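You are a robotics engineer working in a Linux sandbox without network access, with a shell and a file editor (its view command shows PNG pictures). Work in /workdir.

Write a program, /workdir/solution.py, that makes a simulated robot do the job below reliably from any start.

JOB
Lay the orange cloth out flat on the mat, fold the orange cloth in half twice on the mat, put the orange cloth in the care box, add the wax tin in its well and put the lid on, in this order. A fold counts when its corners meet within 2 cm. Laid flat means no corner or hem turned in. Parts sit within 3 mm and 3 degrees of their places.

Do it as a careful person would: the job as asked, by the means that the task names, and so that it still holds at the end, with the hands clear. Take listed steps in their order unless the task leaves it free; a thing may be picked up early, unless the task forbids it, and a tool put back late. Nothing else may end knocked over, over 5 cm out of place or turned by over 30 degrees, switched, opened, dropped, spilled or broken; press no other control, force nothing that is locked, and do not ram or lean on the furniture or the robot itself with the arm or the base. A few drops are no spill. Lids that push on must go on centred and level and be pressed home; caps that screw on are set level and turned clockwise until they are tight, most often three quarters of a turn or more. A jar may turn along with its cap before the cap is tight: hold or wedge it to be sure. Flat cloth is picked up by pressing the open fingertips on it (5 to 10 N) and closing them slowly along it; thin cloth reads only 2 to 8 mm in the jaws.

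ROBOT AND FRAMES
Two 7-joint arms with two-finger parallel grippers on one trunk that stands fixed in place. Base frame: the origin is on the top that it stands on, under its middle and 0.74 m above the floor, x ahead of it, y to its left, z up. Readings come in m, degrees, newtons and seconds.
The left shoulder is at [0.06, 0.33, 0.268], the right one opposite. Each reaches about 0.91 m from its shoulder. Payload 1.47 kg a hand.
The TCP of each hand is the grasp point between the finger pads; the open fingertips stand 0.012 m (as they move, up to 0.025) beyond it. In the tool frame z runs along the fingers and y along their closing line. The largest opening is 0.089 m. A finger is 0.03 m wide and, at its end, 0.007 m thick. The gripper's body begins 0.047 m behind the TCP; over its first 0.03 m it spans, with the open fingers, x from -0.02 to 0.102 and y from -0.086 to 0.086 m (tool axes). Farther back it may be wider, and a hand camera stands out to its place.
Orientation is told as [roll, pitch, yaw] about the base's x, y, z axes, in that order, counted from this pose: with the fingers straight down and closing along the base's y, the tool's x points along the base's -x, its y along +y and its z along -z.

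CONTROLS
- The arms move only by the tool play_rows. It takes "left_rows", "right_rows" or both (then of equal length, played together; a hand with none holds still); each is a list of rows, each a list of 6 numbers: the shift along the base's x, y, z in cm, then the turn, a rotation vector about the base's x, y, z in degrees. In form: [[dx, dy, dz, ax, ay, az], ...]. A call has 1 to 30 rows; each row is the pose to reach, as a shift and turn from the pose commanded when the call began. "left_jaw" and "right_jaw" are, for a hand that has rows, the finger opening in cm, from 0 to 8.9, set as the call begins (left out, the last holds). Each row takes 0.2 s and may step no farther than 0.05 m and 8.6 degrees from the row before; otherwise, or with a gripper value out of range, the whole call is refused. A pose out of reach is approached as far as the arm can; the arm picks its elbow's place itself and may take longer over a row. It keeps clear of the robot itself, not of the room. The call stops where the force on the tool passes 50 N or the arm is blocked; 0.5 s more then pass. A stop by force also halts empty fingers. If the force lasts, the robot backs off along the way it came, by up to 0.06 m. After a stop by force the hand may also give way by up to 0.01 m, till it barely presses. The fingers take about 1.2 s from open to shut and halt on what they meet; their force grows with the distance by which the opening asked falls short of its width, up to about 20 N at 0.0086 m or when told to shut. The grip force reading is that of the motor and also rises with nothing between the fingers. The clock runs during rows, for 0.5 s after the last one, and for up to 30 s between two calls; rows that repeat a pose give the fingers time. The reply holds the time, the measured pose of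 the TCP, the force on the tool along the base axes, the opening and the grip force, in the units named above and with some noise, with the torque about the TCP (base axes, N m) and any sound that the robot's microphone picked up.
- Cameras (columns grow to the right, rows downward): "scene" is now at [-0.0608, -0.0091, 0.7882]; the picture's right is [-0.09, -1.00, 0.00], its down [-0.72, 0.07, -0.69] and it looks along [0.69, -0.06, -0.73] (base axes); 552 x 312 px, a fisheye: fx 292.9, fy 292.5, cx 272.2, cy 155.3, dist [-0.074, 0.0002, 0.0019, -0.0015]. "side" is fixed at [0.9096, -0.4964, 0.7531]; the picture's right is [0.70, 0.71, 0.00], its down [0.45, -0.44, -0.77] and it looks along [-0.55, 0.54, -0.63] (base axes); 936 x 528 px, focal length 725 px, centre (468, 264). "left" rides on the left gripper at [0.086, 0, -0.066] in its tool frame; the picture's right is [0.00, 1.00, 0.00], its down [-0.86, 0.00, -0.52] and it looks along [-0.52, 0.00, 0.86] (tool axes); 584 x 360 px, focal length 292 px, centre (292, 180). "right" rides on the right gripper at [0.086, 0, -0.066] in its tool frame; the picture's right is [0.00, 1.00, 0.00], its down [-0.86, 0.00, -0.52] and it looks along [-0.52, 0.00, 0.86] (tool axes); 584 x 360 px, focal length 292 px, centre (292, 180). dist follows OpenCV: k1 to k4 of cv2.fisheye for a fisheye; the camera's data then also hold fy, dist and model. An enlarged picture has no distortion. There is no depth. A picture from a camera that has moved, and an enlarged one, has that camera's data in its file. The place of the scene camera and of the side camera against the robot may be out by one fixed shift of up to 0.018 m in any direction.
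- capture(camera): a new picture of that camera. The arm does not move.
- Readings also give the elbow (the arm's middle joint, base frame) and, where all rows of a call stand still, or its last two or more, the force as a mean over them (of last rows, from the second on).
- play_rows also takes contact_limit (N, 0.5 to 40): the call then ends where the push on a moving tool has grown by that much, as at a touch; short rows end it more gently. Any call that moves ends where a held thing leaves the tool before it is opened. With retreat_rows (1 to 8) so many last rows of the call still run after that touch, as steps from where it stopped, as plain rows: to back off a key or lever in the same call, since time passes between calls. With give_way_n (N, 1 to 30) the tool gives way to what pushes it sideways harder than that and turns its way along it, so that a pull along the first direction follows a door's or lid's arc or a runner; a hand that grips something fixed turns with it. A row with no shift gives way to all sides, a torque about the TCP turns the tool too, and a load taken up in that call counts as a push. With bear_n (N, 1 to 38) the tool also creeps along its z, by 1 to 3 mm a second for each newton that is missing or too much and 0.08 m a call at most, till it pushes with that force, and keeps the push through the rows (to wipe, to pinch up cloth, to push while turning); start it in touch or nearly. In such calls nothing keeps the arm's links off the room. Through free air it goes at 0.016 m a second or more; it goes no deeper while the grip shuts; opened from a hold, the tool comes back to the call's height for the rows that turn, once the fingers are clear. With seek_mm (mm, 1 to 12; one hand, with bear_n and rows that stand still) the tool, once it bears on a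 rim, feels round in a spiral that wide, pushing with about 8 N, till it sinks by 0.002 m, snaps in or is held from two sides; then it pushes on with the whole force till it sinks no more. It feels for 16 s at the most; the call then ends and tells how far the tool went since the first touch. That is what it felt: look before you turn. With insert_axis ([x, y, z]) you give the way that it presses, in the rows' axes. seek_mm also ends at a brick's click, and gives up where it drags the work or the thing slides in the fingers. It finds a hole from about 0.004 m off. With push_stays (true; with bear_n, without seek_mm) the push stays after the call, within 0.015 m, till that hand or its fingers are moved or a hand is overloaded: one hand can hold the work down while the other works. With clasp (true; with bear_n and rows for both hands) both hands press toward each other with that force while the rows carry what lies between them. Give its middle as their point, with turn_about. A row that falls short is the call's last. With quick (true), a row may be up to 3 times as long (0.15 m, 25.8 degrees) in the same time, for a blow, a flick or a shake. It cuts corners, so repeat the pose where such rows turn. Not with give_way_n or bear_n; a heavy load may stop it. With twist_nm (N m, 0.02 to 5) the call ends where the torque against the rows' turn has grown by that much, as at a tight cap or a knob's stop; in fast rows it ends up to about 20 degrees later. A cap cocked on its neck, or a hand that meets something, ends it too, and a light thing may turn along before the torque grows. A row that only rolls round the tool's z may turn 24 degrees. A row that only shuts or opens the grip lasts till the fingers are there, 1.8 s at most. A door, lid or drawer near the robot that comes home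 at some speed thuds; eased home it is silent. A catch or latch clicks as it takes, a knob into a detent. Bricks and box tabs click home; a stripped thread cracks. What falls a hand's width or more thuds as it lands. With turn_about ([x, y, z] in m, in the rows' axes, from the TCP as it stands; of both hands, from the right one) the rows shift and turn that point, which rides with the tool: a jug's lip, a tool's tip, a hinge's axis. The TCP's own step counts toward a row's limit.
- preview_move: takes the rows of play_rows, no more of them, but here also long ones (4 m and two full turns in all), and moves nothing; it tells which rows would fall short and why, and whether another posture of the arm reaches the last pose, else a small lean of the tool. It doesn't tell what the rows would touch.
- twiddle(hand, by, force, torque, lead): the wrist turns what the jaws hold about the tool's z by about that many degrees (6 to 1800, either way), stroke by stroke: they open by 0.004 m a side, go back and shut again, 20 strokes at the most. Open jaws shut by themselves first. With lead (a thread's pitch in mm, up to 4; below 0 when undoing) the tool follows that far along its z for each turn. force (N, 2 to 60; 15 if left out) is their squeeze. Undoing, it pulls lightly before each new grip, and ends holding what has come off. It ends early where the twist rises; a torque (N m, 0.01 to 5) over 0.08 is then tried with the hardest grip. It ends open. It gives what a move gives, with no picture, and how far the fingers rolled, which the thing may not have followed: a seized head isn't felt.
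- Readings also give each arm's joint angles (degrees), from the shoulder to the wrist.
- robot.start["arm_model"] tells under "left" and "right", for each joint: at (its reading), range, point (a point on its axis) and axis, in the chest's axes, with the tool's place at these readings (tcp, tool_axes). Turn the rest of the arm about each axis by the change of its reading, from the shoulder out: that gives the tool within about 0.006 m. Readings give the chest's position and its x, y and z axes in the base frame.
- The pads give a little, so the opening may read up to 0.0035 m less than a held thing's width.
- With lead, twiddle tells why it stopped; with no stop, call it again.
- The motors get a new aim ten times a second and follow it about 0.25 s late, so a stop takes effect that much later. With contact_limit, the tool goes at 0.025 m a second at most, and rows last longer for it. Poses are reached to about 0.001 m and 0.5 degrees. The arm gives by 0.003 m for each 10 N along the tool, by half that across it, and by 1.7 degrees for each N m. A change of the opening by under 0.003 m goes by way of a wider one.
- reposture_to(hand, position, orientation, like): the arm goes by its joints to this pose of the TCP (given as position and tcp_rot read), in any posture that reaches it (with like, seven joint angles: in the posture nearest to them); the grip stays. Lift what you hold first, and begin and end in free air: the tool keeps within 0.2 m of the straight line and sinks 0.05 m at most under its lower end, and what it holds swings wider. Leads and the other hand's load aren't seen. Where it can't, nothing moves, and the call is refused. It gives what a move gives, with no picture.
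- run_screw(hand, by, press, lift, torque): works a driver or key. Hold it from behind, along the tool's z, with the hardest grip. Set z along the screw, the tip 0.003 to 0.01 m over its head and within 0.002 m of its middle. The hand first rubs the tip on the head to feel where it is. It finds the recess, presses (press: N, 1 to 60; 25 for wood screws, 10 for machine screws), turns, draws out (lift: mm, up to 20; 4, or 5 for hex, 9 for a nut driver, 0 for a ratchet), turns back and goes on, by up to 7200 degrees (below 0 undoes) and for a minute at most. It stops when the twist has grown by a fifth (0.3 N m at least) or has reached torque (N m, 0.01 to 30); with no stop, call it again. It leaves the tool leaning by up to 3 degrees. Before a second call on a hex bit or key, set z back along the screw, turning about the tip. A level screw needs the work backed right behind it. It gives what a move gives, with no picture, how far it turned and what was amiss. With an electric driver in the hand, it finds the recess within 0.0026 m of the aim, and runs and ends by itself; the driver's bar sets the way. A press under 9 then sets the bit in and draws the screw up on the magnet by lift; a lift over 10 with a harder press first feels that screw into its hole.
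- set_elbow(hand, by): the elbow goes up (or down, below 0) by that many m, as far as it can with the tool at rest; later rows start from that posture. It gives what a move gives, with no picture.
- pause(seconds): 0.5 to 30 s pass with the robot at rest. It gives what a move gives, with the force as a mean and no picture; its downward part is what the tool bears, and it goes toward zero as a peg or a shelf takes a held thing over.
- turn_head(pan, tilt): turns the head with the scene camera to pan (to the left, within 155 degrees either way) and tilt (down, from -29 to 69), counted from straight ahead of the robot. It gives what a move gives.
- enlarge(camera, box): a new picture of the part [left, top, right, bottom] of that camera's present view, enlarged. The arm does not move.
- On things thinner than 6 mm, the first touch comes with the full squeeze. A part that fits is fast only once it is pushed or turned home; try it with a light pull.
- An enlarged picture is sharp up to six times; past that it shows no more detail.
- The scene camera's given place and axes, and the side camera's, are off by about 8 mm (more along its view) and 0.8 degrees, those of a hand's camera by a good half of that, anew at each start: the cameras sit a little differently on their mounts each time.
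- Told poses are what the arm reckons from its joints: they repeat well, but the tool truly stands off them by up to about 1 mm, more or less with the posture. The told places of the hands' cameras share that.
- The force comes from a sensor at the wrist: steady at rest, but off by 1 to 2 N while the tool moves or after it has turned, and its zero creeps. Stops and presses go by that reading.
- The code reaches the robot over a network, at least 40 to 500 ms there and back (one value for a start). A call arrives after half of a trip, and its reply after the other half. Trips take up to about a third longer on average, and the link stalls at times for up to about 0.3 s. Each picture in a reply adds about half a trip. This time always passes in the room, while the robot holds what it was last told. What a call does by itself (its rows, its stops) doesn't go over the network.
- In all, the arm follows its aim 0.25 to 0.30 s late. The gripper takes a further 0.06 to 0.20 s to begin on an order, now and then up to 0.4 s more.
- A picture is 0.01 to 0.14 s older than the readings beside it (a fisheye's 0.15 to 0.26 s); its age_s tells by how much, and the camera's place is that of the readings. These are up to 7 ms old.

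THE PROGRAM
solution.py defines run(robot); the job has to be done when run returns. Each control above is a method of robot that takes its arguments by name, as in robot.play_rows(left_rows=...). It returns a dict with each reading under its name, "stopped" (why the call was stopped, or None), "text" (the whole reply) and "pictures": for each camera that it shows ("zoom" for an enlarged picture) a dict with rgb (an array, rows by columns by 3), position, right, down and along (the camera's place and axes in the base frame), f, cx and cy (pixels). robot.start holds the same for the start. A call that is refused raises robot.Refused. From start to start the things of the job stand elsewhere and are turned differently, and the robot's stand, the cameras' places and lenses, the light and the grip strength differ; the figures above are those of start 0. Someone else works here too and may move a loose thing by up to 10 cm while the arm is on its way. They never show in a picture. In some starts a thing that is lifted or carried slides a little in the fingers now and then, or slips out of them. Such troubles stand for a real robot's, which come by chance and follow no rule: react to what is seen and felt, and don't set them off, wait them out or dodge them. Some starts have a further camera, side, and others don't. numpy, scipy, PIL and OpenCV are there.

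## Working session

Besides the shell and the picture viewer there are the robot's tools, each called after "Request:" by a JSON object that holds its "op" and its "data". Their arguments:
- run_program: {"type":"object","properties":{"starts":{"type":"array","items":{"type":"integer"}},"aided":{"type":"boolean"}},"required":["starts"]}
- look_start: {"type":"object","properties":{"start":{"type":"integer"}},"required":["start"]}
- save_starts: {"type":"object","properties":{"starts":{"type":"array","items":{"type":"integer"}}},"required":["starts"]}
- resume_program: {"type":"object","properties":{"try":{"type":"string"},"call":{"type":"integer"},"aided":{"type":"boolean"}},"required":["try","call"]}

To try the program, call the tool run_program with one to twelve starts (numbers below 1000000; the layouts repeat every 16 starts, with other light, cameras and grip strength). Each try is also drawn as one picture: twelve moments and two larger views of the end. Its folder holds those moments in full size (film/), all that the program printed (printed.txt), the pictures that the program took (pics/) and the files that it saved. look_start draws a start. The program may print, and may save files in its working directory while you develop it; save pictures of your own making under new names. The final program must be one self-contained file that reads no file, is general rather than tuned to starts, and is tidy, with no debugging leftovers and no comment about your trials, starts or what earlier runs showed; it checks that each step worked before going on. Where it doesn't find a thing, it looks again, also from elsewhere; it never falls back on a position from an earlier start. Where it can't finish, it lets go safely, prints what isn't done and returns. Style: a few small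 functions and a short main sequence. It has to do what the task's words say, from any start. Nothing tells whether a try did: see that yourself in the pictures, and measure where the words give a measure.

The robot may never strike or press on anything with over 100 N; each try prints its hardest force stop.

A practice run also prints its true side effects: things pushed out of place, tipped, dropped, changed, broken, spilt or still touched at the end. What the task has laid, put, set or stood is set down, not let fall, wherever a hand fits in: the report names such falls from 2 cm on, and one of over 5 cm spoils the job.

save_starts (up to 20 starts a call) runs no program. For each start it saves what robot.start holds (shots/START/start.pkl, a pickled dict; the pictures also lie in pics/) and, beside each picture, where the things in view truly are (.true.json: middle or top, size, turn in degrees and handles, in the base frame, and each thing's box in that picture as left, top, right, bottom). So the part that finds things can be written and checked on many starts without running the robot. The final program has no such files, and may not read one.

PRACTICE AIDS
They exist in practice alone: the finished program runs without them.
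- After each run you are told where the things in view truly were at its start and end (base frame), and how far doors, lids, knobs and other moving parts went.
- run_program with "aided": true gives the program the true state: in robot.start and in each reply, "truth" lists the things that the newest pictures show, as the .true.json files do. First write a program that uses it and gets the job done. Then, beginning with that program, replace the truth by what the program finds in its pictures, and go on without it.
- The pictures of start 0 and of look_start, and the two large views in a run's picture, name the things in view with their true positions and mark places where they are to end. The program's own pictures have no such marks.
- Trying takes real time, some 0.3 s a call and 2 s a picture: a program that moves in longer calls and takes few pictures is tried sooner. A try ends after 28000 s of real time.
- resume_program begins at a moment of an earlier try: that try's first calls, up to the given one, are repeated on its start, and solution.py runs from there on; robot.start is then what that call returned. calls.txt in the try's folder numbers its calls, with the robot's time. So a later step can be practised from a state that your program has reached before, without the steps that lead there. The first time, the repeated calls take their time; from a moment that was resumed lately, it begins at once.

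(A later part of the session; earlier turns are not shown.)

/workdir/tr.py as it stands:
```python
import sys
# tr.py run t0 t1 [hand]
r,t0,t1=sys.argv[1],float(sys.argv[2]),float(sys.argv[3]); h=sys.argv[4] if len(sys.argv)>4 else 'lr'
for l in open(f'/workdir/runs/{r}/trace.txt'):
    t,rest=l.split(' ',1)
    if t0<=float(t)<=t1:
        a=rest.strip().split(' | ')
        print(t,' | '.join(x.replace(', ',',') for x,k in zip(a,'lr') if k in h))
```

```bash
cd /workdir; python3 corners.py 065 | grep -v "scooped \[" | grep -vE "hang|down|laid" | cut -c1-100
```

```text
== runs/065_start48
  FOLD1     ( 296  211   8) ( 296  208  10) ( 297  -87   8) ( 295  -84   4) max 5 0.53 0.01
  shifted   ( 296  211   6) ( 296  215   9) ( 294  -82   9) ( 294  -84   4) max 5 0.53 0.009
  scooped   ( 296  211   7) ( 296  211   9) ( 306  -59  35) ( 313  -64  22) max 16 0.48 0.035
  released  ( 296  211   7) ( 296  212   9) ( 296  207  10) ( 304  195  29) max 28 0.28 0.029
  stroked   ( 296  211   5) ( 296  213   7) ( 296  211   9) ( 298  205  26) max 22 0.28 0.026
  FOLD2     ( 296  211   5) ( 296  213   7) ( 296  211   9) ( 298  205  26) max 22 0.28 0.026
  scooped   ( 296  211   5) ( 296  213   7) ( 296  211   9) ( 298  204  24) max 20 0.21 0.039
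  PACKED    (  67   70   7) (  73   65  11) (  81   61  10) (  69   58  27) max 23 0.26 0.027
== runs/065_start49
  FOLD1     ( 297  212   4) ( 297  211   6) ( 299  -86  10) ( 297  -84   8) max 3 0.54 0.011
  shifted   ( 297  212   4) ( 297  218   6) ( 295  -79   9) ( 297  -83   9) max 6 0.53 0.019
  scooped   ( 297  212   4) ( 297  214   6) ( 315  -62  42) ( 321  -62  35) max 9 0.49 0.042
  released  ( 297  212   4) ( 297  214   6) ( 298  208   9) ( 301  203  13) max 14 0.28 0.029
  stroked   ( 297  212   4) ( 297  215   6) ( 298  213   8) ( 300  210  11) max 8 0.28 0.021
  FOLD2     ( 297  212   4) ( 297  215   6) ( 298  213   8) ( 300  210  11) max 8 0.28 0.021
  scooped   ( 297  213   4) ( 298  216   6) ( 299  213   7) ( 302  209  11) max 9 0.21 0.043
  PACKED    (  72   66   6) (  76   60   9) (  82   55   9) (  74   57  15) max 15 0.27 0.022
== runs/065_start50
  FOLD1     ( 302  212   4) ( 296  213   8) ( 295  -80   6) ( 294  -84   4) max 7 0.52 0.017
  shifted   ( 302  212   4) ( 297  220   8) ( 291  -72   4) ( 294  -84   4) max 12 0.52 0.023
  scooped   ( 302  212   4) ( 297  217   8) ( 310  -62  22) ( 317  -68   4) max 20 0.47 0.036
  released  ( 302  212   4) ( 297  217   7) ( 295  197  19) ( 296  197  21) max 24 0.27 0.026
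  stroked   ( 302  212   4) ( 298  220   7) ( 291  205  14) ( 294  207  14) max 18 0.28 0.022
  FOLD2     ( 302  212   4) ( 298  220   7) ( 291  205  14) ( 294  207  14) max 18 0.28 0.022
  FOLD2     ( 302  212   4) ( 298  221   7) ( 288  214  13) ( 290  215  14) max 17 0.28 0.022
  scooped   ( 302  212   4) ( 292  218   6) ( 283  209  14) ( 289  207  12) max 22 0.21 0.041
  PACKED    (  64   76   6) (  77   68   9) (  68   72  17) (  75   63  15) max 19 0.26 0.027
== runs/065_start51
  FOLD1     ( 296  211   4) ( 295  205   6) ( 300  -88   9) ( 296  -82   5) max 8 0.55 0.011
  shifted   ( 296  211   4) ( 297  213   5) ( 298  -83  10) ( 296  -82   6) max 5 0.54 0.011
  scooped   ( 296  211   4) ( 296  207   6) ( 321  -67  40) ( 320  -63  30) max 11 0.48 0.04
  released  ( 296  211   4) ( 296  208   6) ( 296  206   8) ( 301  200  10) max 13 0.28 0.029
  stroked   ( 296  211   4) ( 296  208   6) ( 296  206   8) ( 301  200  10) max 13 0.28 0.02
  FOLD2     ( 296  211   4) ( 296  208   6) ( 296  206   8) ( 301  200  10) max 13 0.28 0.02
  scooped   ( 296  211   4) ( 293  207   5) ( 292  205   6) ( 295  195  10) max 17 0.21 0.038
  PACKED    (  66   71   6) (  70   63   6) (  72   62  11) (  61   63  16) max 14 0.27 0.021
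== runs/065_start52
  FOLD1     ( 299  287   4) ( 300  286   6) ( 306   -6  17) ( 301   -9   6) max 12 0.52 0.017
  shifted   ( 299  287   5) ( 300  293  10) ( 304    0  17) ( 301   -9   6) max 15 0.51 0.017
  scooped   ( 300  287   5) ( 298  275   9) ( 331    2  36) ( 309   -9   8) max 37 0.5 0.036
  released  ( 300  287   5) ( 298  276  10) ( 329  261   7) ( 257  163   4) max 131 0.33 0.032
  stroked   ( 300  287   5) ( 298  276   9) ( 326  259   7) ( 256  163   4) max 132 0.33 0.03
  FOLD2     ( 300  287   5) ( 298  276   9) ( 326  259   7) ( 256  163   4) max 132 0.33 0.03
  FOLD1     ( 303  285  13) ( 302  286  15) ( 307   -6  19) ( 301   -8   9) max 12 0.53 0.019
  shifted   ( 302  286  11) ( 302  292  16) ( 304    1  20) ( 301   -9   8) max 16 0.52 0.02
  scooped   ( 303  285  13) ( 298  282  13) ( 327   10  37) ( 305   -8   5) max 43 0.49 0.037
  released  ( 303  285  13) ( 298  283  14) ( 327  267   8) ( 263  154   4) max 137 0.32 0.044
  stroked   ( 303  285  13) ( 298  283  13) ( 327  266   7) ( 265  169   4) max 122 0.3 0.048
  FOLD2     ( 303  285  13) ( 298  283  13) ( 327  266   7) ( 265  169   4) max 122 0.3 0.048
  FOLD1     ( 300  288   7) ( 304  291   8) ( 309    4  23) ( 303   -9   4) max 24 0.5 0.023
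  shifted   ( 300  288   6) ( 303  298   7) ( 305    7  20) ( 304   -9   4) max 23 0.51 0.022
  scooped   ( 303  280  19) ( 305  281  19) ( 333   10  35) ( 309   -8   6) max 42 0.49 0.035
  released  ( 300  288   7) ( 298  283   7) ( 329  270   9) ( 282  142  15) max 147 0.3 0.039
  stroked   ( 299  288   6) ( 297  282   6) ( 329  271   8) ( 289  153  11) max 135 0.29 0.034
  FOLD2     ( 299  288   6) ( 297  282   6) ( 329  271   8) ( 289  153  11) max 135 0.29 0.034
== runs/065_start53
  FOLD1     ( 297  212   7) ( 295  208   8) ( 296  -85   5) ( 294  -81   4) max 5 0.53 0.01
  shifted   ( 297  212   7) ( 296  215   8) ( 292  -80   5) ( 294  -81   4) max 3 0.53 0.019
  scooped   ( 297  212   7) ( 297  215   8) ( 308  -69  30) ( 320  -72   4) max 29 0.47 0.036
  released  ( 297  212   7) ( 296  215   8) ( 292  208  13) ( 293  200  18) max 18 0.28 0.022
  stroked   ( 297  212   6) ( 296  215   8) ( 291  210  10) ( 293  208  15) max 11 0.28 0.019
  FOLD2     ( 297  212   6) ( 296  215   8) ( 291  210  10) ( 293  208  15) max 11 0.28 0.019
  scooped   ( 297  212   5) ( 297  216   6) ( 291  210  10) ( 293  206  14) max 13 0.21 0.04
  PACKED    (  60   71   8) (  67   67   7) (  74   66  10) (  65   67  17) max 15 0.27 0.021
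== runs/065_start56
  FOLD1     ( 295  211   4) ( 294  210   5) ( 298  -83   6) ( 296  -82   4) max 3 0.53 0.01
  shifted   ( 295  211   4) ( 295  217   5) ( 296  -78   6) ( 296  -82   4) max 6 0.52 0.01
  scooped   ( 295  211   4) ( 295  216   5) ( 311  -72  24) ( 319  -74  25) max 8 0.48 0.03
  released  ( 295  211   4) ( 295  217   6) ( 294  201   8) ( 294  195   9) max 22 0.28 0.024
  stroked   ( 295  211   4) ( 295  217   6) ( 294  205   8) ( 293  202   8) max 15 0.28 0.019
  FOLD2     ( 295  211   4) ( 295  217   6) ( 294  205   8) ( 293  202   8) max 15 0.28 0.019
  FOLD2     ( 295  211   4) ( 295  217   6) ( 292  213   8) ( 290  211   9) max 8 0.27 0.019
  scooped   ( 295  211   4) ( 292  216   6) ( 289  210   8) ( 294  204   9) max 13 0.21 0.041
  PACKED    (  54   76   6) (  60   75   7) (  61   75  10) (  53   76  11) max 9 0.27 0.023
== runs/065_start57
  FOLD1     ( 301  287   4) ( 300  286   5) ( 304   -8  10) ( 301   -8   6) max 5 0.52 0.01
  shifted   ( 301  287   4) ( 300  293   5) ( 300   -2   9) ( 301   -8   5) max 7 0.5 0.016
  scooped   ( 301  287   4) ( 300  288   5) ( 313   23  40) ( 321    8  29) max 20 0.48 0.04
  released  ( 301  287   4) ( 300  289   5) ( 301  283   7) ( 300  279   9) max 11 0.28 0.025
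  stroked   ( 301  287   4) ( 300  289   5) ( 301  286   7) ( 300  286   9) max 5 0.28 0.02
  FOLD2     ( 301  287   4) ( 300  289   5) ( 301  286   7) ( 300  286   9) max 5 0.28 0.02
  FOLD1     ( 301  288   4) ( 302  282   8) ( 301   -9   8) ( 301  -10   7) max 7 0.52 0.012
  shifted   ( 301  288   4) ( 302  289   7) ( 300   -6   8) ( 301  -10   7) max 4 0.52 0.011
  scooped   ( 302  288   4) ( 301  271   7) ( 328   -6  20) ( 309   -6  12) max 21 0.49 0.032
  released  ( 302  288   4) ( 300  275   6) ( 308  282   9) ( 280  109   4) max 11 0.31 0.04
  stroked   ( 302  288   4) ( 300  276   6) ( 308  289   8) ( 278  113   4) max 12 0.31 0.038
  FOLD2     ( 302  288   4) ( 300  276   6) ( 308  289   8) ( 278  113   4) max 12 0.31 0.038
== runs/065_start58
  FOLD1     ( 302  286   8) ( 302  283   9) ( 302  -11  11) ( 301   -9   9) max 3 0.53 0.011
  shifted   ( 302  286   8) ( 302  290  10) ( 299   -6  10) ( 301   -9   9) max 4 0.52 0.01
  scooped   ( 306  285   7) ( 300  265   8) ( 324  -20   6) ( 310    0   7) max 24 0.47 0.028
  released  ( 306  285   8) ( 300  266   7) ( 315  275   9) ( 294  105   7) max 18 0.31 0.039
  stroked   ( 306  285   7) ( 301  269   8) ( 316  282   7) ( 291  112   6) max 17 0.32 0.039
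  FOLD2     ( 306  285   7) ( 301  269   8) ( 316  282   7) ( 291  112   6) max 17 0.32 0.039
  FOLD1     ( 303  285   9) ( 301  288  11) ( 309   -7   8) ( 304  -10   8) max 6 0.53 0.018
  shifted   ( 302  285   4) ( 303  295   5) ( 303    0   7) ( 304  -10   8) max 10 0.51 0.019
  scooped   ( 302  284   7) ( 301  285   9) ( 319    8  17) ( 318    9   6) max 11 0.46 0.032
  released  ( 303  284   8) ( 302  286  10) ( 304  278  21) ( 305  273  24) max 20 0.27 0.027
  stroked   ( 303  284   7) ( 302  286   9) ( 302  282  15) ( 299  279  15) max 10 0.28 0.022
  FOLD2     ( 303  285   7) ( 302  286   9) ( 302  282  15) ( 299  279  15) max 11 0.28 0.022
  scooped   ( 302  284   6) ( 294  286   7) ( 293  279  16) ( 288  275  17) max 20 0.21 0.035
  PACKED    (  71   83   9) (  80   77  10) (  75   73  18) (  72   79  18) max 14 0.27 0.023
== runs/065_start59
  FOLD1     ( 302  289   4) ( 301  282   6) ( 303  -10  12) ( 301   -7   5) max 8 0.53 0.012
  shifted   ( 302  289   4) ( 302  290   6) ( 299   -4  12) ( 301   -7   5) max 8 0.52 0.018
  scooped   ( 303  289   4) ( 302  275   7) ( 323  -12  16) ( 318   -1  18) max 14 0.46 0.032
  released  ( 302  290   4) ( 302  312   4) ( 302  315  15) ( 293  278  17) max 38 0.29 0.035
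  stroked   ( 302  290   4) ( 303  314   4) ( 301  319   5) ( 289  284  12) max 38 0.29 0.028
  FOLD2     ( 302  290   4) ( 303  314   4) ( 301  319   5) ( 289  284  12) max 38 0.29 0.028
  FOLD1     ( 302  288   4) ( 305  278  18) ( 303  -10  11) ( 302   -8   4) max 17 0.53 0.018
  shifted   ( 302  288   4) ( 304  286  15) ( 301   -7  11) ( 302   -8   4) max 11 0.53 0.015
  scooped   ( 302  288   4) ( 304  277  16) ( 320   -1  30) ( 309   -1   4) max 28 0.5 0.03
  released  ( 302  288   4) ( 304  277  16) ( 312  279  13) ( 277  121  11) max 16 0.34 0.039
  stroked   ( 302  288   4) ( 303  280  15) ( 314  287  12) ( 275  127  11) max 14 0.34 0.039
  FOLD2     ( 302  288   4) ( 303  280  15) ( 314  287  12) ( 275  127  11) max 14 0.34 0.039
== runs/065_start60
  FOLD1     ( 300  235   4) ( 302  238  11) ( 303  -53  11) ( 304  -60   4) max 10 0.52 0.014
  shifted   ( 300  235   4) ( 302  245   9) ( 302  -50  11) ( 304  -59   4) max 12 0.51 0.02
  scooped   ( 300  235   4) ( 296  229  11) ( 319  -25  34) ( 335  -30  23) max 20 0.46 0.034
  released  ( 300  235   4) ( 295  233   9) ( 323  257   4) ( 336  209  33) max 58 0.27 0.046
  stroked   ( 300  235   4) ( 295  234   9) ( 315  260   4) ( 326  214  32) max 55 0.27 0.044
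  FOLD2     ( 300  235   4) ( 295  234   9) ( 315  260   4) ( 326  214  32) max 55 0.27 0.044
  FOLD1     ( 303  234  14) ( 306  236  14) ( 305  -51  16) ( 309  -61   4) max 16 0.51 0.02
  shifted   ( 302  235  12) ( 306  243  11) ( 304  -50  15) ( 309  -61   4) max 16 0.51 0.024
  scooped   ( 302  235  11) ( 297  226  13) ( 316  -55  18) ( 320  -52   4) max 15 0.48 0.029
  released  ( 301  235  10) ( 296  227  10) ( 311  228   8) ( 296   59  19) max 12 0.31 0.045
  stroked   ( 301  235   9) ( 295  227   9) ( 310  234   8) ( 296   59  19) max 10 0.31 0.045
  FOLD2     ( 301  235   9) ( 295  227   9) ( 310  234   8) ( 296   59  19) max 10 0.31 0.045
== runs/065_start62
  FOLD1     ( 297  214   4) ( 295  211   9) ( 296  -86   6) ( 293  -79   4) max 8 0.53 0.011
  shifted   ( 297  214   5) ( 295  219   7) ( 290  -79   6) ( 293  -79   4) max 6 0.52 0.021
  scooped   ( 297  214   5) ( 295  218   7) ( 303  -73  22) ( 313  -73   4) max 21 0.48 0.034
  released  ( 297  214   6) ( 295  218   8) ( 289  206  11) ( 291  199  16) max 21 0.28 0.026
  stroked   ( 297  214   5) ( 295  218   8) ( 289  211   8) ( 290  207  13) max 13 0.28 0.021
  FOLD2     ( 297  214   5) ( 295  218   8) ( 289  211   8) ( 290  207  13) max 13 0.28 0.021
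  scooped   ( 297  214   5) ( 294  218   7) ( 287  210   8) ( 288  204  13) max 16 0.22 0.041
  PACKED    (  70   68   6) (  81   61   9) (  82   60  13) (  69   65  16) max 16 0.26 0.023
```

```bash
cd /workdir; for s in 48 49 53; do echo == $s; awk '/DONE stow/{f=1} f' runs/065_start$s/log.txt | grep -v "face\|print" | cut -c1-210 | head -$([ $s = 48 ] && echo 22 || echo 62); done
```

```text
== 48
DONE stow_cloth 372.5
   sight care box [('1.00', array([ 0.661 ,  0.2654, 45.0492,  0.    ,  0.    ,  0.    ]))]
   found care box [ 0.001  -0.0006  0.0492  0.      0.      0.    ]
   sight wax tin [('0.95', array([ 0.0486, -0.0748, 20.8483,  0.    ,  0.    ,  0.    ]))]
   found wax tin [-0.0074  0.0022 -4.1517  0.      0.      0.    ]
   tin plan right (np.float64(92.56057128385874), array([ 0., -0.,  0.])) False
   sight wax tin [('0.95', array([ 0.0499, -0.0712, 22.2567,  0.    ,  0.    ,  0.    ]))]
   last look [0.0013 0.0036] [-0.0061  0.0058 -2.7433  0.      0.      0.    ]
   took [ 0.0495 -0.071   0.0138] F[0.0, -0.1, -0.3] o=0.0000 t 396.9 # 192
      true {'centre': [-0.021, -0.108, 0.016], 'size': [0.046, 0.046, 0.032], 'yaw': 23.0, 'tilt': 0, 'foot_top_z': [0.0, 0.032]} 
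TROUBLE put_tin 396.9 the wax tin was not caught
   sight care box [('1.00', array([ 0.6608,  0.2653, 45.0237,  0.    ,  0.    ,  0.    ]))]
   found care box [ 0.0008 -0.0007  0.0237  0.      0.      0.    ]
   sight wax tin [('0.00', array([ 0.0499, -0.0712, 22.2567,  0.    ,  0.    ,  0.    ])), ('0.60', array([-0.0307, -0.1072, -0.5197,  0.    ,  0.    ,  0.    ]))]
   sight wax tin [('0.63', array([ -0.0291,  -0.1031, -11.9002,   0.    ,   0.    ,   0.    ])), ('0.63', array([-0.0291, -0.1031, 18.1423,  0.    ,  0.    ,  0.    ]))]
   found wax tin [ -0.0081   0.0049 -34.9002   0.       0.       0.    ]
   tin plan right (np.float64(51.43393123511678), array([-0.0682,  0.0544,  0.    ])) False
   sight wax tin [('0.92', array([ -0.0225,  -0.0997, -33.0214,   0.    ,   0.    ,   0.    ]))]
   last look [0.0066 0.0034] [ -0.0015   0.0083 -56.0214   0.       0.       0.    ]
   took [-0.0225 -0.0995  0.0161] F[0.2, 0.3, 0.1] o=0.0451 t 437.9 # 216
      true {'centre': [-0.026, -0.104, 0.016], 'size': [0.046, 0.046, 0.032], 'yaw': 24.0, 'tilt': 0, 'foot_top_z': [0.0, 0.032]} 
   carried [ 0.0164 -0.0869  0.0325] F[-0.1, 0.1, -0.7] o=0.0451 t 440.9 # 219
== 49
DONE stow_cloth 513.7
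   sight care box [('1.00', array([ 0.6608,  0.2661, 45.286 ,  0.    ,  0.    ,  0.    ]))]
   found care box [0.0008 0.0001 0.286  0.     0.     0.    ]
   sight wax tin [('1.00', array([ 0.106 , -0.0228, 20.3307,  0.    ,  0.    ,  0.    ]))]
   found wax tin [  -0.001     0.0002 -136.6693    0.        0.        0.    ]
   tin plan right (np.float64(81.48748402402184), array([ 0., -0.,  0.])) False
   sight wax tin [('1.00', array([ 0.1098, -0.0201, 17.2603,  0.    ,  0.    ,  0.    ]))]
   last look [0.0038 0.0027] [   0.0028    0.0029 -139.7397    0.        0.        0.    ]
   took [ 0.1099 -0.0199  0.0165] F[0.2, -0.1, 0.3] o=0.0441 t 541.5 # 253
      true {'centre': [0.109, -0.023, 0.016], 'size': [0.046, 0.046, 0.032], 'yaw': 157.0, 'tilt': 0, 'foot_top_z': [0.0, 0.032]} 
   carried [0.3643 0.0198 0.0337] F[0.2, -0.1, -0.5] o=0.0441 t 545.9 # 256
      true {'centre': [0.363, 0.017, 0.024], 'size': [0.046, 0.046, 0.032], 'yaw': 125.0, 'tilt': 0, 'foot_top_z': [0.008, 0.04]} 
   STOP #259 548.2 stopped in row 2 (right hand): the force on the tool changed by as much as was asked; the commanded pose now lies on the row's lin
   sight wax tin [('1.00', array([  0.3622,   0.0164, -15.8037,   0.003 ,   0.    ,   0.    ]))]
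   found wax tin [   0.0002   -0.0006 -140.8037    0.003     0.        0.    ]
   tin plan left (np.float64(-46.062346306930394), array([ 0., -0.,  0.])) True
   sight wax tin [('0.82', array([ 0.3617,  0.016 , 18.8353,  0.003 ,  0.    ,  0.    ])), ('0.82', array([  0.3608,   0.0172, -27.4532,   0.    ,   0.    ,   0.    ]))]
   last look [-0.0005 -0.0004] [  -0.0003   -0.001  -106.1647    0.003     0.        0.    ]
   took [0.3614 0.0168 0.0225] F[0.3, 0.2, 0.0] o=0.0000 t 570.9 # 272
      true {'centre': [0.296, 0.024, 0.019], 'size': [0.046, 0.046, 0.032], 'yaw': 124.0, 'tilt': 0, 'foot_top_z': [0.003, 0.035]} 
TROUBLE put_tin 570.9 the wax tin was not caught
   sight care box [('1.00', array([ 0.6607,  0.2663, 45.2887,  0.    ,  0.    ,  0.    ]))]
   found care box [0.0007 0.0003 0.2887 0.     0.     0.    ]
   sight wax tin [('0.00', array([ 0.3617,  0.016 , 18.8353,  0.003 ,  0.    ,  0.    ])), ('1.00', array([ 0.2955,  0.0235, 40.5911,  0.    ,  0.    ,  0.    ]))]
   sight wax tin [('1.00', array([ 0.2957,  0.0234, 94.466 ,  0.    ,  0.    ,  0.    ]))]
   found wax tin [ -0.0003  -0.0006 -29.534    0.       0.       0.    ]
   tin plan left (np.float64(-52.451701538143475), array([ 0., -0.,  0.])) True
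   sight wax tin [('0.77', array([  0.2957,   0.0237, 157.8182,   0.003 ,   0.    ,   0.    ])), ('0.80', array([ 0.2949,  0.0249, -3.1194,  0.    ,  0.    ,  0.    ]))]
   last look [-0.0008  0.0015] [  -0.0011    0.0009 -127.1194    0.        0.        0.    ]
   took [0.2958 0.025  0.0244] F[0.3, 0.0, -0.4] o=0.0456 t 597.5 # 290
      true {'centre': [0.296, 0.023, 0.019], 'size': [0.046, 0.046, 0.032], 'yaw': 123.0, 'tilt': 0, 'foot_top_z': [0.003, 0.035]} 
   carried [0.6332 0.3758 0.0988] F[0.4, -0.5, -0.9] o=0.0456 t 604.1 # 293
      true {'centre': [0.636, 0.375, 0.094], 'size': [0.046, 0.046, 0.032], 'yaw': 131.0, 'tilt': 21, 'foot_top_z': [0.071, 0.118]} 
   tin down 0.0019 [0.634  0.375  0.0373] F[-0.9, -0.4, 2.4] o=0.0456 t 607.4 # 296
      true {'centre': [0.636, 0.375, 0.032], 'size': [0.046, 0.046, 0.032], 'yaw': 131.0, 'tilt': 20, 'foot_top_z': [0.009, 0.056]} in box [-0.0072 -0.0023] yaw 86.0
      true {'centre': [0.64, 0.381, 0.021], 'size': [0.046, 0.046, 0.032], 'yaw': 124.0, 'tilt': 0, 'foot_top_z': [0.005, 0.037]} in box [-0.0001 -0.0008] yaw 79.0
   rub 0 -0.0008 [-2.6 -0.1  6.4]
      true {'centre': [0.64, 0.382, 0.021], 'size': [0.046, 0.046, 0.032], 'yaw': 124.0, 'tilt': 0, 'foot_top_z': [0.005, 0.037]} in box [ 0.0006 -0.0001] yaw 79.0
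DONE put_tin 620.1
   sight lid [('1.00', array([  0.4847,   0.5562, 161.9884,   0.0001,   0.0052,   0.0065]))]
   found lid [ -0.0003   0.0002 179.9884   0.0001   0.0052   0.0065]
   sight care box [('1.00', array([ 0.6609,  0.266 , 45.2632,  0.    ,  0.    ,  0.    ]))]
   found care box [ 0.0009 -0.      0.2632  0.      0.      0.    ]
   sight lid [('1.00', array([  0.4851,   0.5564, -17.9226,   0.0002,   0.0033,   0.0011]))]
   found lid [0.0001 0.0004 0.0774 0.0002 0.0033 0.0011]
   lid plan [0.0001 0.0004 0.0774 0.     0.     0.    ] [ 0.0009 -0.      0.2632  0.      0.      0.    ]
   took [0.4856 0.5563 0.0193] F[-0.8, -1.2, 2.4] o=0.0296 t 639.5 # 319
      true {'centre': [0.484, 0.556, 0.02], 'size': [0.211, 0.262, 0.039], 'yaw': -18.0, 'tilt': 0, 'foot_top_z': [0.0, 0.039]} 
   carried [0.6601 0.267  0.0923] F[0.8, -0.4, -3.3] o=0.0296 t 645.8 # 322
      true {'centre': [0.658, 0.263, 0.09], 'size': [0.211, 0.262, 0.039], 'yaw': 41.0, 'tilt': 0, 'foot_top_z': [0.069, 0.11]} 
   STOP #325 649.5 stopped in row 5 (left hand): the force on the tool changed by as much as was asked; the commanded pose now lies on the row's line
   lid down 0.0091 [0.6618 0.2648 0.0781] F[0.1, 0.3, -2.2] o=0.0296 t 649.5 # 325
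      true {'centre': [0.66, 0.261, 0.076], 'size': [0.211, 0.262, 0.039], 'yaw': 41.0, 'tilt': 0, 'foot_top_z': [0.056, 0.095]} in box [-0.0035 -0.0035] yaw -4.0
   rub 0 0.0090 [-1.8  0.3  3.9]
   rub 0.002 0.0089 [-0.6  0.5  3.7]
   rub 0.0035 0.0085 [ 0.  -2.5  3.4]
   rub 0.006 0.0082 [ 1.6 -0.3  2.9]
   carried [0.3645 0.0178 0.0595] F[0.3, 0.2, -2.6] o=0.0296 t 681.1 # 344
      true {'centre': [0.362, 0.016, 0.056], 'size': [0.211, 0.262, 0.039], 'yaw': 1.0, 'tilt': 5, 'foot_top_z': [0.026, 0.086]} 
   STOP #347 684.0 stopped in row 4 (left hand): the force on the tool changed by as much as was asked; the commanded pose now lies on the row's line
TROUBLE put_lid 688.2 the lid did not go on
   sight lid [('1.00', array([ 0.3624,  0.0155,  0.6215,  0.0035,  0.0097, -0.0037]))]
== 53
DONE stow_cloth 363.9
   sight care box [('1.00', array([ 0.6591,  0.2644, 44.8803,  0.    ,  0.    ,  0.    ]))]
   found care box [-0.0009 -0.0016 -0.1197  0.      0.      0.    ]
   sight wax tin [('0.98', array([  0.0883,  -0.1855, -28.813 ,   0.    ,   0.    ,   0.    ]))]
   found wax tin [  -0.0027   -0.0025 -135.813     0.        0.        0.    ]
   tin plan right (np.float64(78.91608484251124), array([-0.4282,  0.0839,  0.    ])) False
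   sight wax tin [('0.95', array([  0.0887,  -0.1865, -29.3918,   0.    ,   0.    ,   0.    ]))]
   last look [ 0.0004 -0.001 ] [  -0.0023   -0.0035 -136.3918    0.        0.        0.    ]
   took [ 0.0885 -0.1865  0.0153] F[0.0, -0.3, 0.5] o=0.0452 t 384.1 # 192
      true {'centre': [0.089, -0.182, 0.016], 'size': [0.046, 0.046, 0.032], 'yaw': 107.0, 'tilt': 0, 'foot_top_z': [0.0, 0.032]} 
   STOP #195 388.1 stopped in row 11 (right hand): the held thing left the tool; the commanded pose is now the measured one
   carried [ 0.3002 -0.0308  0.0313] F[0.6, 0.0, 0.2] o=0.0000 t 388.1 # 195
      true {'centre': [0.191, -0.111, 0.016], 'size': [0.046, 0.046, 0.032], 'yaw': 68.0, 'tilt': 0, 'foot_top_z': [0.0, 0.032]} 
TROUBLE put_tin 388.1 the wax tin did not stay in the hand
   sight care box [('1.00', array([ 0.6591,  0.2647, 44.8829,  0.    ,  0.    ,  0.    ]))]
   found care box [-0.0009 -0.0013 -0.1171  0.      0.      0.    ]
   sight wax tin [('0.00', array([  0.0887,  -0.1865, -29.3918,   0.    ,   0.    ,   0.    ])), ('0.70', array([ 0.1861, -0.1147, 30.7659,  0.    ,  0.    ,  0.    ]))]
   sight wax tin [('0.52', array([ 0.186 , -0.1141, -6.1387,  0.    ,  0.    ,  0.    ])), ('0.52', array([  0.186 ,  -0.1142, -36.2516,   0.    ,   0.    ,   0.    ]))]
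   found wax tin [ -0.005   -0.0031 -74.1387   0.       0.       0.    ]
   tin plan right (np.float64(59.72462627144253), array([-0.0754,  0.044 ,  0.    ])) False
   sight wax tin [('0.95', array([  0.1884,  -0.1116, -44.2639,   0.    ,   0.    ,   0.    ]))]
   last look [0.0024 0.0026] [  -0.0026   -0.0006 -112.2639    0.        0.        0.    ]
   took [ 0.1884 -0.1115  0.0159] F[0.2, -0.4, 0.4] o=0.0448 t 419.7 # 215
      true {'centre': [0.189, -0.11, 0.016], 'size': [0.046, 0.046, 0.032], 'yaw': 69.0, 'tilt': 0, 'foot_top_z': [0.0, 0.032]} 
   carried [0.3618 0.0184 0.0332] F[0.1, -0.3, -0.5] o=0.0448 t 424.8 # 218
      true {'centre': [0.363, 0.02, 0.033], 'size': [0.046, 0.046, 0.032], 'yaw': 58.0, 'tilt': 0, 'foot_top_z': [0.017, 0.049]} 
   STOP #221 427.6 stopped in row 5 (right hand): the force on the tool changed by as much as was asked; the commanded pose now lies on the row's lin
   sight wax tin [('1.00', array([  0.3627,   0.0212, -78.4923,   0.003 ,   0.    ,   0.    ]))]
   found wax tin [  -0.0013    0.0002 -137.4923    0.003     0.        0.    ]
   tin plan left (np.float64(-45.573737484222185), array([ 0., -0.,  0.])) True
   sight wax tin [('0.83', array([  0.3623,   0.0211, -43.1936,   0.003 ,   0.    ,   0.    ])), ('0.82', array([  0.3614,   0.0222, -26.8742,   0.    ,   0.    ,   0.    ]))]
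   last look [-0.0004 -0.0001] [  -0.0017    0.0001 -102.1936    0.003     0.        0.    ]
   took [0.3621 0.0208 0.0226] F[0.0, 0.1, 0.0] o=0.0000 t 450.3 # 234
      true {'centre': [0.38, 0.113, 0.019], 'size': [0.046, 0.046, 0.032], 'yaw': 57.0, 'tilt': 0, 'foot_top_z': [0.003, 0.035]} 
TROUBLE put_tin 450.3 the wax tin was not caught
   sight care box [('1.00', array([ 0.6594,  0.265 , 44.8642,  0.    ,  0.    ,  0.    ]))]
   found care box [-0.0006 -0.001  -0.1358  0.      0.      0.    ]
   sight wax tin [('0.00', array([  0.3623,   0.0211, -43.1936,   0.003 ,   0.    ,   0.    ])), ('0.83', array([  0.3791,   0.115 , -36.9547,   0.    ,   0.    ,   0.    ]))]
   sight wax tin [('0.98', array([  0.3792,   0.114 , -73.1471,   0.    ,   0.    ,   0.    ]))]
   found wax tin [  -0.0008    0.001  -130.1471    0.        0.        0.    ]
   tin plan left (np.float64(-34.09121448489425), array([ 0., -0.,  0.])) True
   sight wax tin [('0.88', array([  0.3785,   0.1138, -38.625 ,   0.003 ,   0.    ,   0.    ])), ('0.85', array([  0.3773,   0.1148, -23.6409,   0.    ,   0.    ,   0.    ]))]
   last look [-0.0007 -0.0001] [ -0.0015   0.0008 -95.625    0.003    0.       0.    ]
   took [0.3785 0.1141 0.0245] F[-0.4, 0.0, 0.1] o=0.0456 t 475.6 # 251
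      true {'centre': [0.38, 0.114, 0.019], 'size': [0.046, 0.046, 0.032], 'yaw': 57.0, 'tilt': 0, 'foot_top_z': [0.003, 0.035]} 
   carried [0.6331 0.3754 0.0963] F[0.1, -0.5, -0.8] o=0.0452 t 480.5 # 254
      true {'centre': [0.636, 0.377, 0.091], 'size': [0.046, 0.046, 0.032], 'yaw': 52.0, 'tilt': 20, 'foot_top_z': [0.067, 0.114]} 
   tin down 0.0017 [0.6332 0.3735 0.0371] F[-0.9, 0.3, 2.9] o=0.0448 t 483.8 # 257
      true {'centre': [0.636, 0.375, 0.032], 'size': [0.046, 0.046, 0.032], 'yaw': 56.0, 'tilt': 20, 'foot_top_z': [0.008, 0.056]} in box [-0.0072 -0.0023] yaw 11.0
      true {'centre': [0.639, 0.381, 0.021], 'size': [0.046, 0.046, 0.032], 'yaw': 63.0, 'tilt': 0, 'foot_top_z': [0.005, 0.037]} in box [-0.0008 -0.0001] yaw 18.0
   rub 0 -0.0008 [-1.8 -0.2  5.3]
      true {'centre': [0.639, 0.381, 0.021], 'size': [0.046, 0.046, 0.032], 'yaw': 63.0, 'tilt': 0, 'foot_top_z': [0.005, 0.037]} in box [-0.0008 -0.0001] yaw 18.0
DONE put_tin 496.5
   sight lid [('1.00', array([ 0.4923,  0.5688, 18.6695, -0.0013,  0.0003,  0.0024]))]
   found lid [ -0.0007  -0.0012 179.6695  -0.0013   0.0003   0.0024]
   sight care box [('1.00', array([ 0.6591,  0.2646, 44.873 ,  0.    ,  0.    ,  0.    ]))]
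   found care box [-0.0009 -0.0014 -0.127   0.      0.      0.    ]
   sight lid [('1.00', array([   0.4924,    0.5685, -161.2818,   -0.001 ,   -0.0002,    0.0005]))]
   found lid [-0.0006 -0.0015 -0.2818 -0.001  -0.0002  0.0005]
   lid plan [-0.0006 -0.0015 -0.2818  0.      0.      0.    ] [-0.0009 -0.0014 -0.127   0.      0.      0.    ]
   took [0.4918 0.5688 0.0199] F[0.5, -0.4, 1.3] o=0.0300 t 517.0 # 280
      true {'centre': [0.492, 0.57, 0.02], 'size': [0.211, 0.262, 0.039], 'yaw': -161.0, 'tilt': 0, 'foot_top_z': [0.0, 0.039]} 
```

```bash
cd /workdir; grep -E "sight care|found care|TROUBLE|DONE|^mat" runs/065_start57/log.txt | cut -c1-330; python3 tr.py 065_start48 380 452 r | cut -c1-200
```

```text
   sight care box [('0.46', array([ 0.3262,  0.5095, 92.5007,  0.    ,  0.    ,  0.    ])), ('0.25', array([ 0.5855,  0.5051, 89.9426,  0.    ,  0.    ,  0.    ])), ('0.45', array([  0.3262,   0.5095, 272.5024,   0.    ,   0.    ,   0.    ])), ('0.39', array([ 0.4031,  0.5135, 89.9679,  0.    ,  0.    ,  0.    ]))]
   sight care box [('0.10', array([  0.1571,   0.4979, 270.0348,   0.    ,   0.    ,   0.    ])), ('0.85', array([  0.3302,   0.5059, 270.1929,   0.    ,   0.    ,   0.    ])), ('0.07', array([0.3615, 0.27  , 3.7137, 0.    , 0.    , 0.    ])), ('0.09', array([ 0.2981,  0.2605, -3.0735,  0.    ,  0.    ,  0.    ]))]
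   sight care box [('0.47', array([  0.3222,   0.4981, 269.9047,   0.    ,   0.    ,   0.    ])), ('0.25', array([ 0.5854,  0.5055, 89.9023,  0.    ,  0.    ,  0.    ])), ('0.74', array([  0.3223,   0.5058, 269.9102,   0.    ,   0.    ,   0.    ])), ('0.39', array([  0.323 ,   0.4726, 359.8975,   0.    ,   0.    ,   0.    ]))]
   found care box [ -0.0067   0.0008 179.9102   0.       0.       0.    ]
mat [0.2900134196683937, 0.1808890590919801, 89.97826164861613, 0.0, 0.0, 0.0] [0.007372421871601854, 0.005644614577245718, -0.005472037887892316, 0.001138735180018709, 0.00025151761396786183, -0.0015080800718468772] [-0.27091100811958313, -0.2497379183769226] box [0.3222590794997786, 0.5057557090203919, 89.91019564415501, 0.0, 
   sight care box [('0.47', array([ 0.3223,  0.498 , 89.9169,  0.    ,  0.    ,  0.    ])), ('0.39', array([ 0.4036,  0.5136, 89.9644,  0.    ,  0.    ,  0.    ])), ('0.24', array([ 0.5855,  0.5131, 89.9597,  0.    ,  0.    ,  0.    ])), ('0.33', array([ 0.3494,  0.5136, 89.8807,  0.    ,  0.    ,  0.    ]))]
   sight care box [('0.38', array([ 0.4131,  0.5134, 89.9743,  0.    ,  0.    ,  0.    ])), ('0.38', array([ 0.4131,  0.5134, 89.973 ,  0.    ,  0.    ,  0.    ])), ('0.51', array([ 0.3593,  0.5135, 89.8998,  0.    ,  0.    ,  0.    ])), ('0.19', array([ 0.2982,  0.5031, 82.4247,  0.    ,  0.    ,  0.    ]))]
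   sight care box [('0.23', array([ 0.3272,  0.5446, 86.6926,  0.    ,  0.    ,  0.    ])), ('0.54', array([ 0.403 ,  0.5055, 89.8788,  0.    ,  0.    ,  0.    ])), ('0.24', array([ 0.5853,  0.5047, 89.9335,  0.    ,  0.    ,  0.    ])), ('0.29', array([ 0.349 ,  0.5135, 89.908 ,  0.    ,  0.    ,  0.    ]))]
   sight care box [('0.10', array([  0.3839,   0.5537, 115.0327,   0.    ,   0.    ,   0.    ])), ('0.55', array([ 0.4091,  0.5054, 89.8703,  0.    ,  0.    ,  0.    ])), ('0.29', array([ 0.3221,  0.4955, 84.0554,  0.    ,  0.    ,  0.    ])), ('0.36', array([ 0.3514,  0.5086, 87.3302,  0.    ,  0.    ,  0.    ]))]
   sight care box [('0.10', array([ 0.2813,  0.4979, 68.8419,  0.    ,  0.    ,  0.    ])), ('0.41', array([ 0.3975,  0.5135, 89.9384,  0.    ,  0.    ,  0.    ])), ('0.20', array([ 0.5865,  0.5135, 89.9411,  0.    ,  0.    ,  0.    ])), ('0.19', array([ 0.5864,  0.4618, 89.9859,  0.    ,  0.    ,  0.    ]))]
   sight care box [('0.04', array([ 0.5829,  0.5039, 90.1698,  0.    ,  0.    ,  0.    ])), ('0.16', array([ 0.3801,  0.5135, 89.9797,  0.    ,  0.    ,  0.    ])), ('0.31', array([ 0.431 ,  0.5135, 90.0274,  0.    ,  0.    ,  0.    ])), ('0.00', array([ 0.4006,  0.3213, 83.4994,  0.    ,  0.    ,  0.    ]))]
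TROUBLE stow_cloth 395.6 the care box was not found
TROUBLE stow_cloth 882.9 the cloth does not lie folded twice
TROUBLE stow_cloth 1318.1 the cloth did not come to lie flat
    try: persist(rig, *step); log('DONE', step[1].__name__, rig.state['clock']) #D
   sight care box [('0.05', array([ 0.3882,  0.332 , 71.9647,  0.    ,  0.    ,  0.    ])), ('0.25', array([ 0.5841,  0.51  , 89.9472,  0.    ,  0.    ,  0.    ])), ('0.61', array([ 0.3221,  0.5065, 89.9347,  0.    ,  0.    ,  0.    ])), ('0.24', array([ 0.5841,  0.5291, 89.9702,  0.    ,  0.    ,  0.    ]))]
   sight care box [('0.74', array([ 0.3221,  0.5055, 89.8739,  0.    ,  0.    ,  0.    ])), ('0.25', array([ 0.5853,  0.5048, 89.9524,  0.    ,  0.    ,  0.    ])), ('0.39', array([ 0.4029,  0.5133, 89.9468,  0.    ,  0.    ,  0.    ])), ('0.17', array([ 0.5853,  0.5618, 89.9783,  0.    ,  0.    ,  0.    ]))]
   found care box [-0.0069  0.0005 -0.1261  0.      0.      0.    ]
DONE put_tin 1419.5
   sight care box [('0.47', array([ 0.3212,  0.508 , 91.6148,  0.    ,  0.    ,  0.    ])), ('0.39', array([ 0.4025,  0.5103, 91.6379,  0.    ,  0.    ,  0.    ])), ('0.24', array([ 0.5843,  0.514 , 91.5865,  0.    ,  0.    ,  0.    ])), ('0.17', array([ 0.5828,  0.5673, 91.6289,  0.    ,  0.    ,  0.    ]))]
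   sight care box [('0.55', array([ 0.4126,  0.5026, 91.6624,  0.    ,  0.    ,  0.    ])), ('0.38', array([ 0.4124,  0.5106, 91.6394,  0.    ,  0.    ,  0.    ])), ('0.11', array([ 0.262 ,  0.5022, 82.9396,  0.    ,  0.    ,  0.    ])), ('0.39', array([ 0.4128,  0.4949, 91.6128,  0.    ,  0.    ,  0.    ]))]
   sight care box [('0.16', array([ 0.3212,  0.558 , 95.8115,  0.    ,  0.    ,  0.    ])), ('0.39', array([ 0.4027,  0.4948, 91.6434,  0.    ,  0.    ,  0.    ])), ('0.23', array([ 0.5843,  0.5019, 91.6538,  0.    ,  0.    ,  0.    ])), ('0.71', array([ 0.3283,  0.5082, 91.6262,  0.    ,  0.    ,  0.    ]))]
   sight care box [('0.10', array([ 0.2042,  0.5091, 79.3832,  0.    ,  0.    ,  0.    ])), ('0.44', array([ 0.3978,  0.5103, 91.6373,  0.    ,  0.    ,  0.    ])), ('0.19', array([ 0.5854,  0.5187, 91.5616,  0.    ,  0.    ,  0.    ])), ('0.00', array([ 0.5702,  0.5349, 87.9433,  0.    ,  0.    ,  0.    ]))]
   sight care box [('0.01', array([  0.5667,   0.556 , 119.3134,   0.    ,   0.    ,   0.    ])), ('0.19', array([ 0.3827,  0.5097, 91.5865,  0.    ,  0.    ,  0.    ])), ('0.33', array([ 0.4297,  0.5111, 91.6494,  0.    ,  0.    ,  0.    ])), ('0.00', array([ 0.4122,  0.3327, 86.5286,  0.    ,  0.    ,  0.    ]))]
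   sight care box [('0.05', array([ 0.3878,  0.3303, 69.5169,  0.    ,  0.    ,  0.    ])), ('0.60', array([ 0.321 ,  0.5006, 91.618 ,  0.    ,  0.    ,  0.    ])), ('0.24', array([ 0.5829,  0.5105, 91.5776,  0.    ,  0.    ,  0.    ])), ('0.07', array([  0.3631,   0.5377, 116.2287,   0.    ,   0.    ,   0.    ]))]
TROUBLE put_lid 1479.9 the care box was not found
   sight care box [('0.12', array([  0.3688,   0.5413, 116.9212,   0.    ,   0.    ,   0.    ])), ('0.39', array([ 0.4088,  0.4948, 91.6474,  0.    ,  0.    ,  0.    ])), ('0.10', array([ 0.3033,  0.5075, 69.4792,  0.    ,  0.    ,  0.    ])), ('0.07', array([  0.1859,   0.4764, 104.0951,   0.    ,   0.    ,   0.    ]))]
   sight care box [('0.74', array([ 0.3212,  0.5002, 91.5879,  0.    ,  0.    ,  0.    ])), ('0.24', array([ 0.584 ,  0.5155, 91.578 ,  0.    ,  0.    ,  0.    ])), ('0.39', array([ 0.402 ,  0.5104, 91.639 ,  0.    ,  0.    ,  0.    ])), ('0.72', array([ 0.3285,  0.5083, 91.637 ,  0.    ,  0.    ,  0.    ]))]
   found care box [-0.0068  0.0002 -0.4121  0.      0.      0.    ]
DONE put_lid 1560.0
383.8 [0.0594,0.0001,0.2034] [0.0,25.0,-89.9] F[0.2,0.0,-0.2] o0.0885 q[61.9,-51.6,31.0,165.6,39.3,41.3,-27.8] #182
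385.1 [0.06,0.0,0.2035] [-0.1,25.0,-90.0] F[0.5,0.0,0.0] o0.0885 q[73.5,-48.1,19.1,167.0,24.7,36.2,-17.4] #183
387.6 [0.0487,-0.0756,0.1401] [0.3,0.0,-87.1] F[0.2,-0.1,0.3] o0.0885 q[71.1,-41.4,23.0,164.9,17.9,55.5,-14.5] #186
388.8 [0.0487,-0.075,0.1392] [0.2,0.0,-87.2] F[0.7,0.2,0.1] o0.0885 q[79.5,-39.5,14.1,165.2,10.8,53.8,-8.8] #187
390.8 [0.0499,-0.0716,0.0749] [0.0,0.1,-87.7] F[0.3,0.2,0.3] o0.0756 q[78.8,-26.6,16.6,170.0,12.5,36.3,-8.7] #189
393.0 [0.0496,-0.0707,0.039] [0.0,0.1,-87.2] F[0.3,-0.1,-0.1] o0.0756 q[77.7,-16.7,18.1,171.1,12.1,25.3,-8.6] #190
394.5 [0.0495,-0.071,0.0387] [0.0,0.0,-87.2] F[0.3,-0.2,-0.4] o0.0496 q[77.8,-16.7,18.1,171.1,12.1,25.2,-8.6] #191
396.9 [0.0495,-0.071,0.0388] [0.0,0.0,-87.2] F[0.0,-0.1,-0.3] o0.0 q[77.8,-16.7,18.1,171.1,12.1,25.2,-8.6] #192
399.2 [0.05,-0.0706,0.2002] [0.0,0.1,-87.2] F[-0.2,-0.2,-0.4] o0.0 q[78.5,-43.8,12.2,157.2,9.3,66.1,-9.1] #194
401.4 [0.05,-0.0706,0.2] [0.0,0.1,-87.2] F[-0.1,0.0,0.0] o0.0888 q[78.5,-43.8,12.3,157.2,9.2,66.1,-9.1] #195
407.1 [0.2993,-0.4504,0.3001] [-0.1,0.1,159.8] F[0.2,0.4,-0.2] o0.0888 q[12.6,-49.0,-26.3,139.7,-19.6,86.2,16.1] #196
408.6 [0.2992,-0.45,0.3] [0.0,0.0,159.8] F[0.5,-0.1,-0.6] o0.0888 q[10.2,-48.1,-24.9,139.9,-18.3,85.7,14.6] #197
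411.6 [0.2992,-0.45,0.2999] [0.0,0.1,159.8] F[0.4,0.5,-0.2] o0.0888 q[10.2,-48.2,-24.9,139.9,-18.3,85.6,14.6] #198
415.0 [0.2992,-0.45,0.2999] [0.0,0.1,159.8] F[0.2,0.3,-0.3] o0.0888 q[10.2,-48.2,-24.9,139.9,-18.3,85.6,14.6] #200
420.8 [0.0505,-0.0062,0.2054] [-0.2,24.4,-88.4] F[0.0,0.1,-0.4] o0.0888 q[79.9,-48.9,13.4,167.6,17.6,37.0,-12.6] #201
423.4 [-0.0012,-0.1782,0.2337] [0.2,0.4,-67.6] F[0.3,0.1,-0.2] o0.0888 q[92.4,-72.6,12.5,162.2,11.9,89.5,-16.2] #203
424.6 [-0.0013,-0.1781,0.2336] [0.0,0.1,-67.6] F[0.0,-0.2,-0.1] o0.0888 q[99.1,-71.0,8.2,162.3,7.8,88.5,-10.7] #204
428.7 [-0.028,-0.1016,0.1387] [0.0,-5.1,-129.0] F[0.3,0.4,-0.3] o0.0888 q[80.0,-42.6,28.4,163.8,26.1,61.3,36.2] #210
429.9 [-0.0281,-0.1012,0.1392] [-0.1,-5.0,-128.8] F[0.2,0.5,-0.4] o0.0888 q[85.9,-41.0,22.6,164.2,21.7,59.6,39.8] #211
431.9 [-0.0212,-0.0992,0.0745] [0.2,-5.4,-128.2] F[0.0,-0.2,-0.1] o0.0759 q[84.8,-28.5,25.9,169.0,24.5,42.9,36.8] #213
434.1 [-0.0213,-0.0978,0.0391] [-0.3,-5.1,-128.7] F[0.2,0.5,-0.8] o0.0759 q[84.2,-18.8,28.0,170.6,26.2,31.2,36.3] #214
435.9 [-0.0214,-0.0979,0.0391] [0.0,-4.6,-128.7] F[0.4,0.2,0.0] o0.0501 q[84.1,-18.9,28.6,170.7,25.7,31.0,37.1] #215
437.9 [-0.0213,-0.098,0.0393] [0.0,-4.7,-128.7] F[0.2,0.3,0.1] o0.0451 q[84.1,-19.0,28.5,170.7,25.7,31.1,37.1] #216
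439.3 [-0.0212,-0.0976,0.056] [0.0,-4.6,-128.7] F[-0.5,0.4,-0.6] o0.0451 q[84.4,-24.0,27.7,170.1,25.4,36.6,37.2] #218
440.9 [0.0176,-0.0857,0.0557] [0.2,-4.3,-138.1] F[-0.1,0.1,-0.7] o0.0451 q[77.3,-23.1,25.1,170.0,23.0,35.8,39.2] #219
442.3 [0.0174,-0.0858,0.0557] [0.2,-4.4,-138.1] F[-0.2,0.3,-0.8] o0.0451 q[77.3,-23.1,25.1,170.0,23.0,35.8,39.2] #221
443.3 [0.0174,-0.0858,0.0557] [0.2,-4.4,-138.1] F[0.0,-0.3,-0.4] o0.0451 q[77.3,-23.1,25.1,170.0,23.0,35.8,39.2] #222
444.3 [0.0174,-0.0858,0.0557] [0.2,-4.4,-138.1] F[-0.2,0.0,-0.6] o0.0451 q[77.3,-23.1,25.1,170.0,23.0,35.8,39.2] #223
445.3 [0.0174,-0.0859,0.0557] [0.2,-4.4,-138.1] F[0.2,0.0,-0.4] o0.0451 q[77.3,-23.1,25.1,170.0,23.0,35.8,39.2] #224
446.2 [0.0174,-0.0859,0.0557] [0.2,-4.4,-138.1] F[-0.1,0.1,-0.3] o0.0451 q[77.3,-23.1,25.1,170.0,23.0,35.8,39.2] #225
448.0 [0.0172,-0.0892,0.0543] [0.5,-4.8,-138.0] F[-1.5,-4.4,-0.6] o0.0697 q[77.4,-23.2,25.0,170.2,23.1,36.2,39.0] #226
449.4 [0.0177,-0.0859,0.1155] [0.1,-4.4,-138.3] F[0.0,0.1,-0.4] o0.07 q[78.4,-36.1,20.7,166.3,19.8,52.5,40.6] #227
450.5 [0.0186,-0.0853,0.1164] [0.1,-4.5,-138.3] F[0.1,0.1,0.1] o0.07 q[78.2,-36.1,20.6,166.1,19.6,52.7,40.5] #228
451.4 [0.0186,-0.0854,0.1163] [0.1,-4.5,-138.3] F[-0.1,-0.1,-0.1] o0.07 q[78.2,-36.1,20.6,166.1,19.6,52.7,40.5] #229
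```

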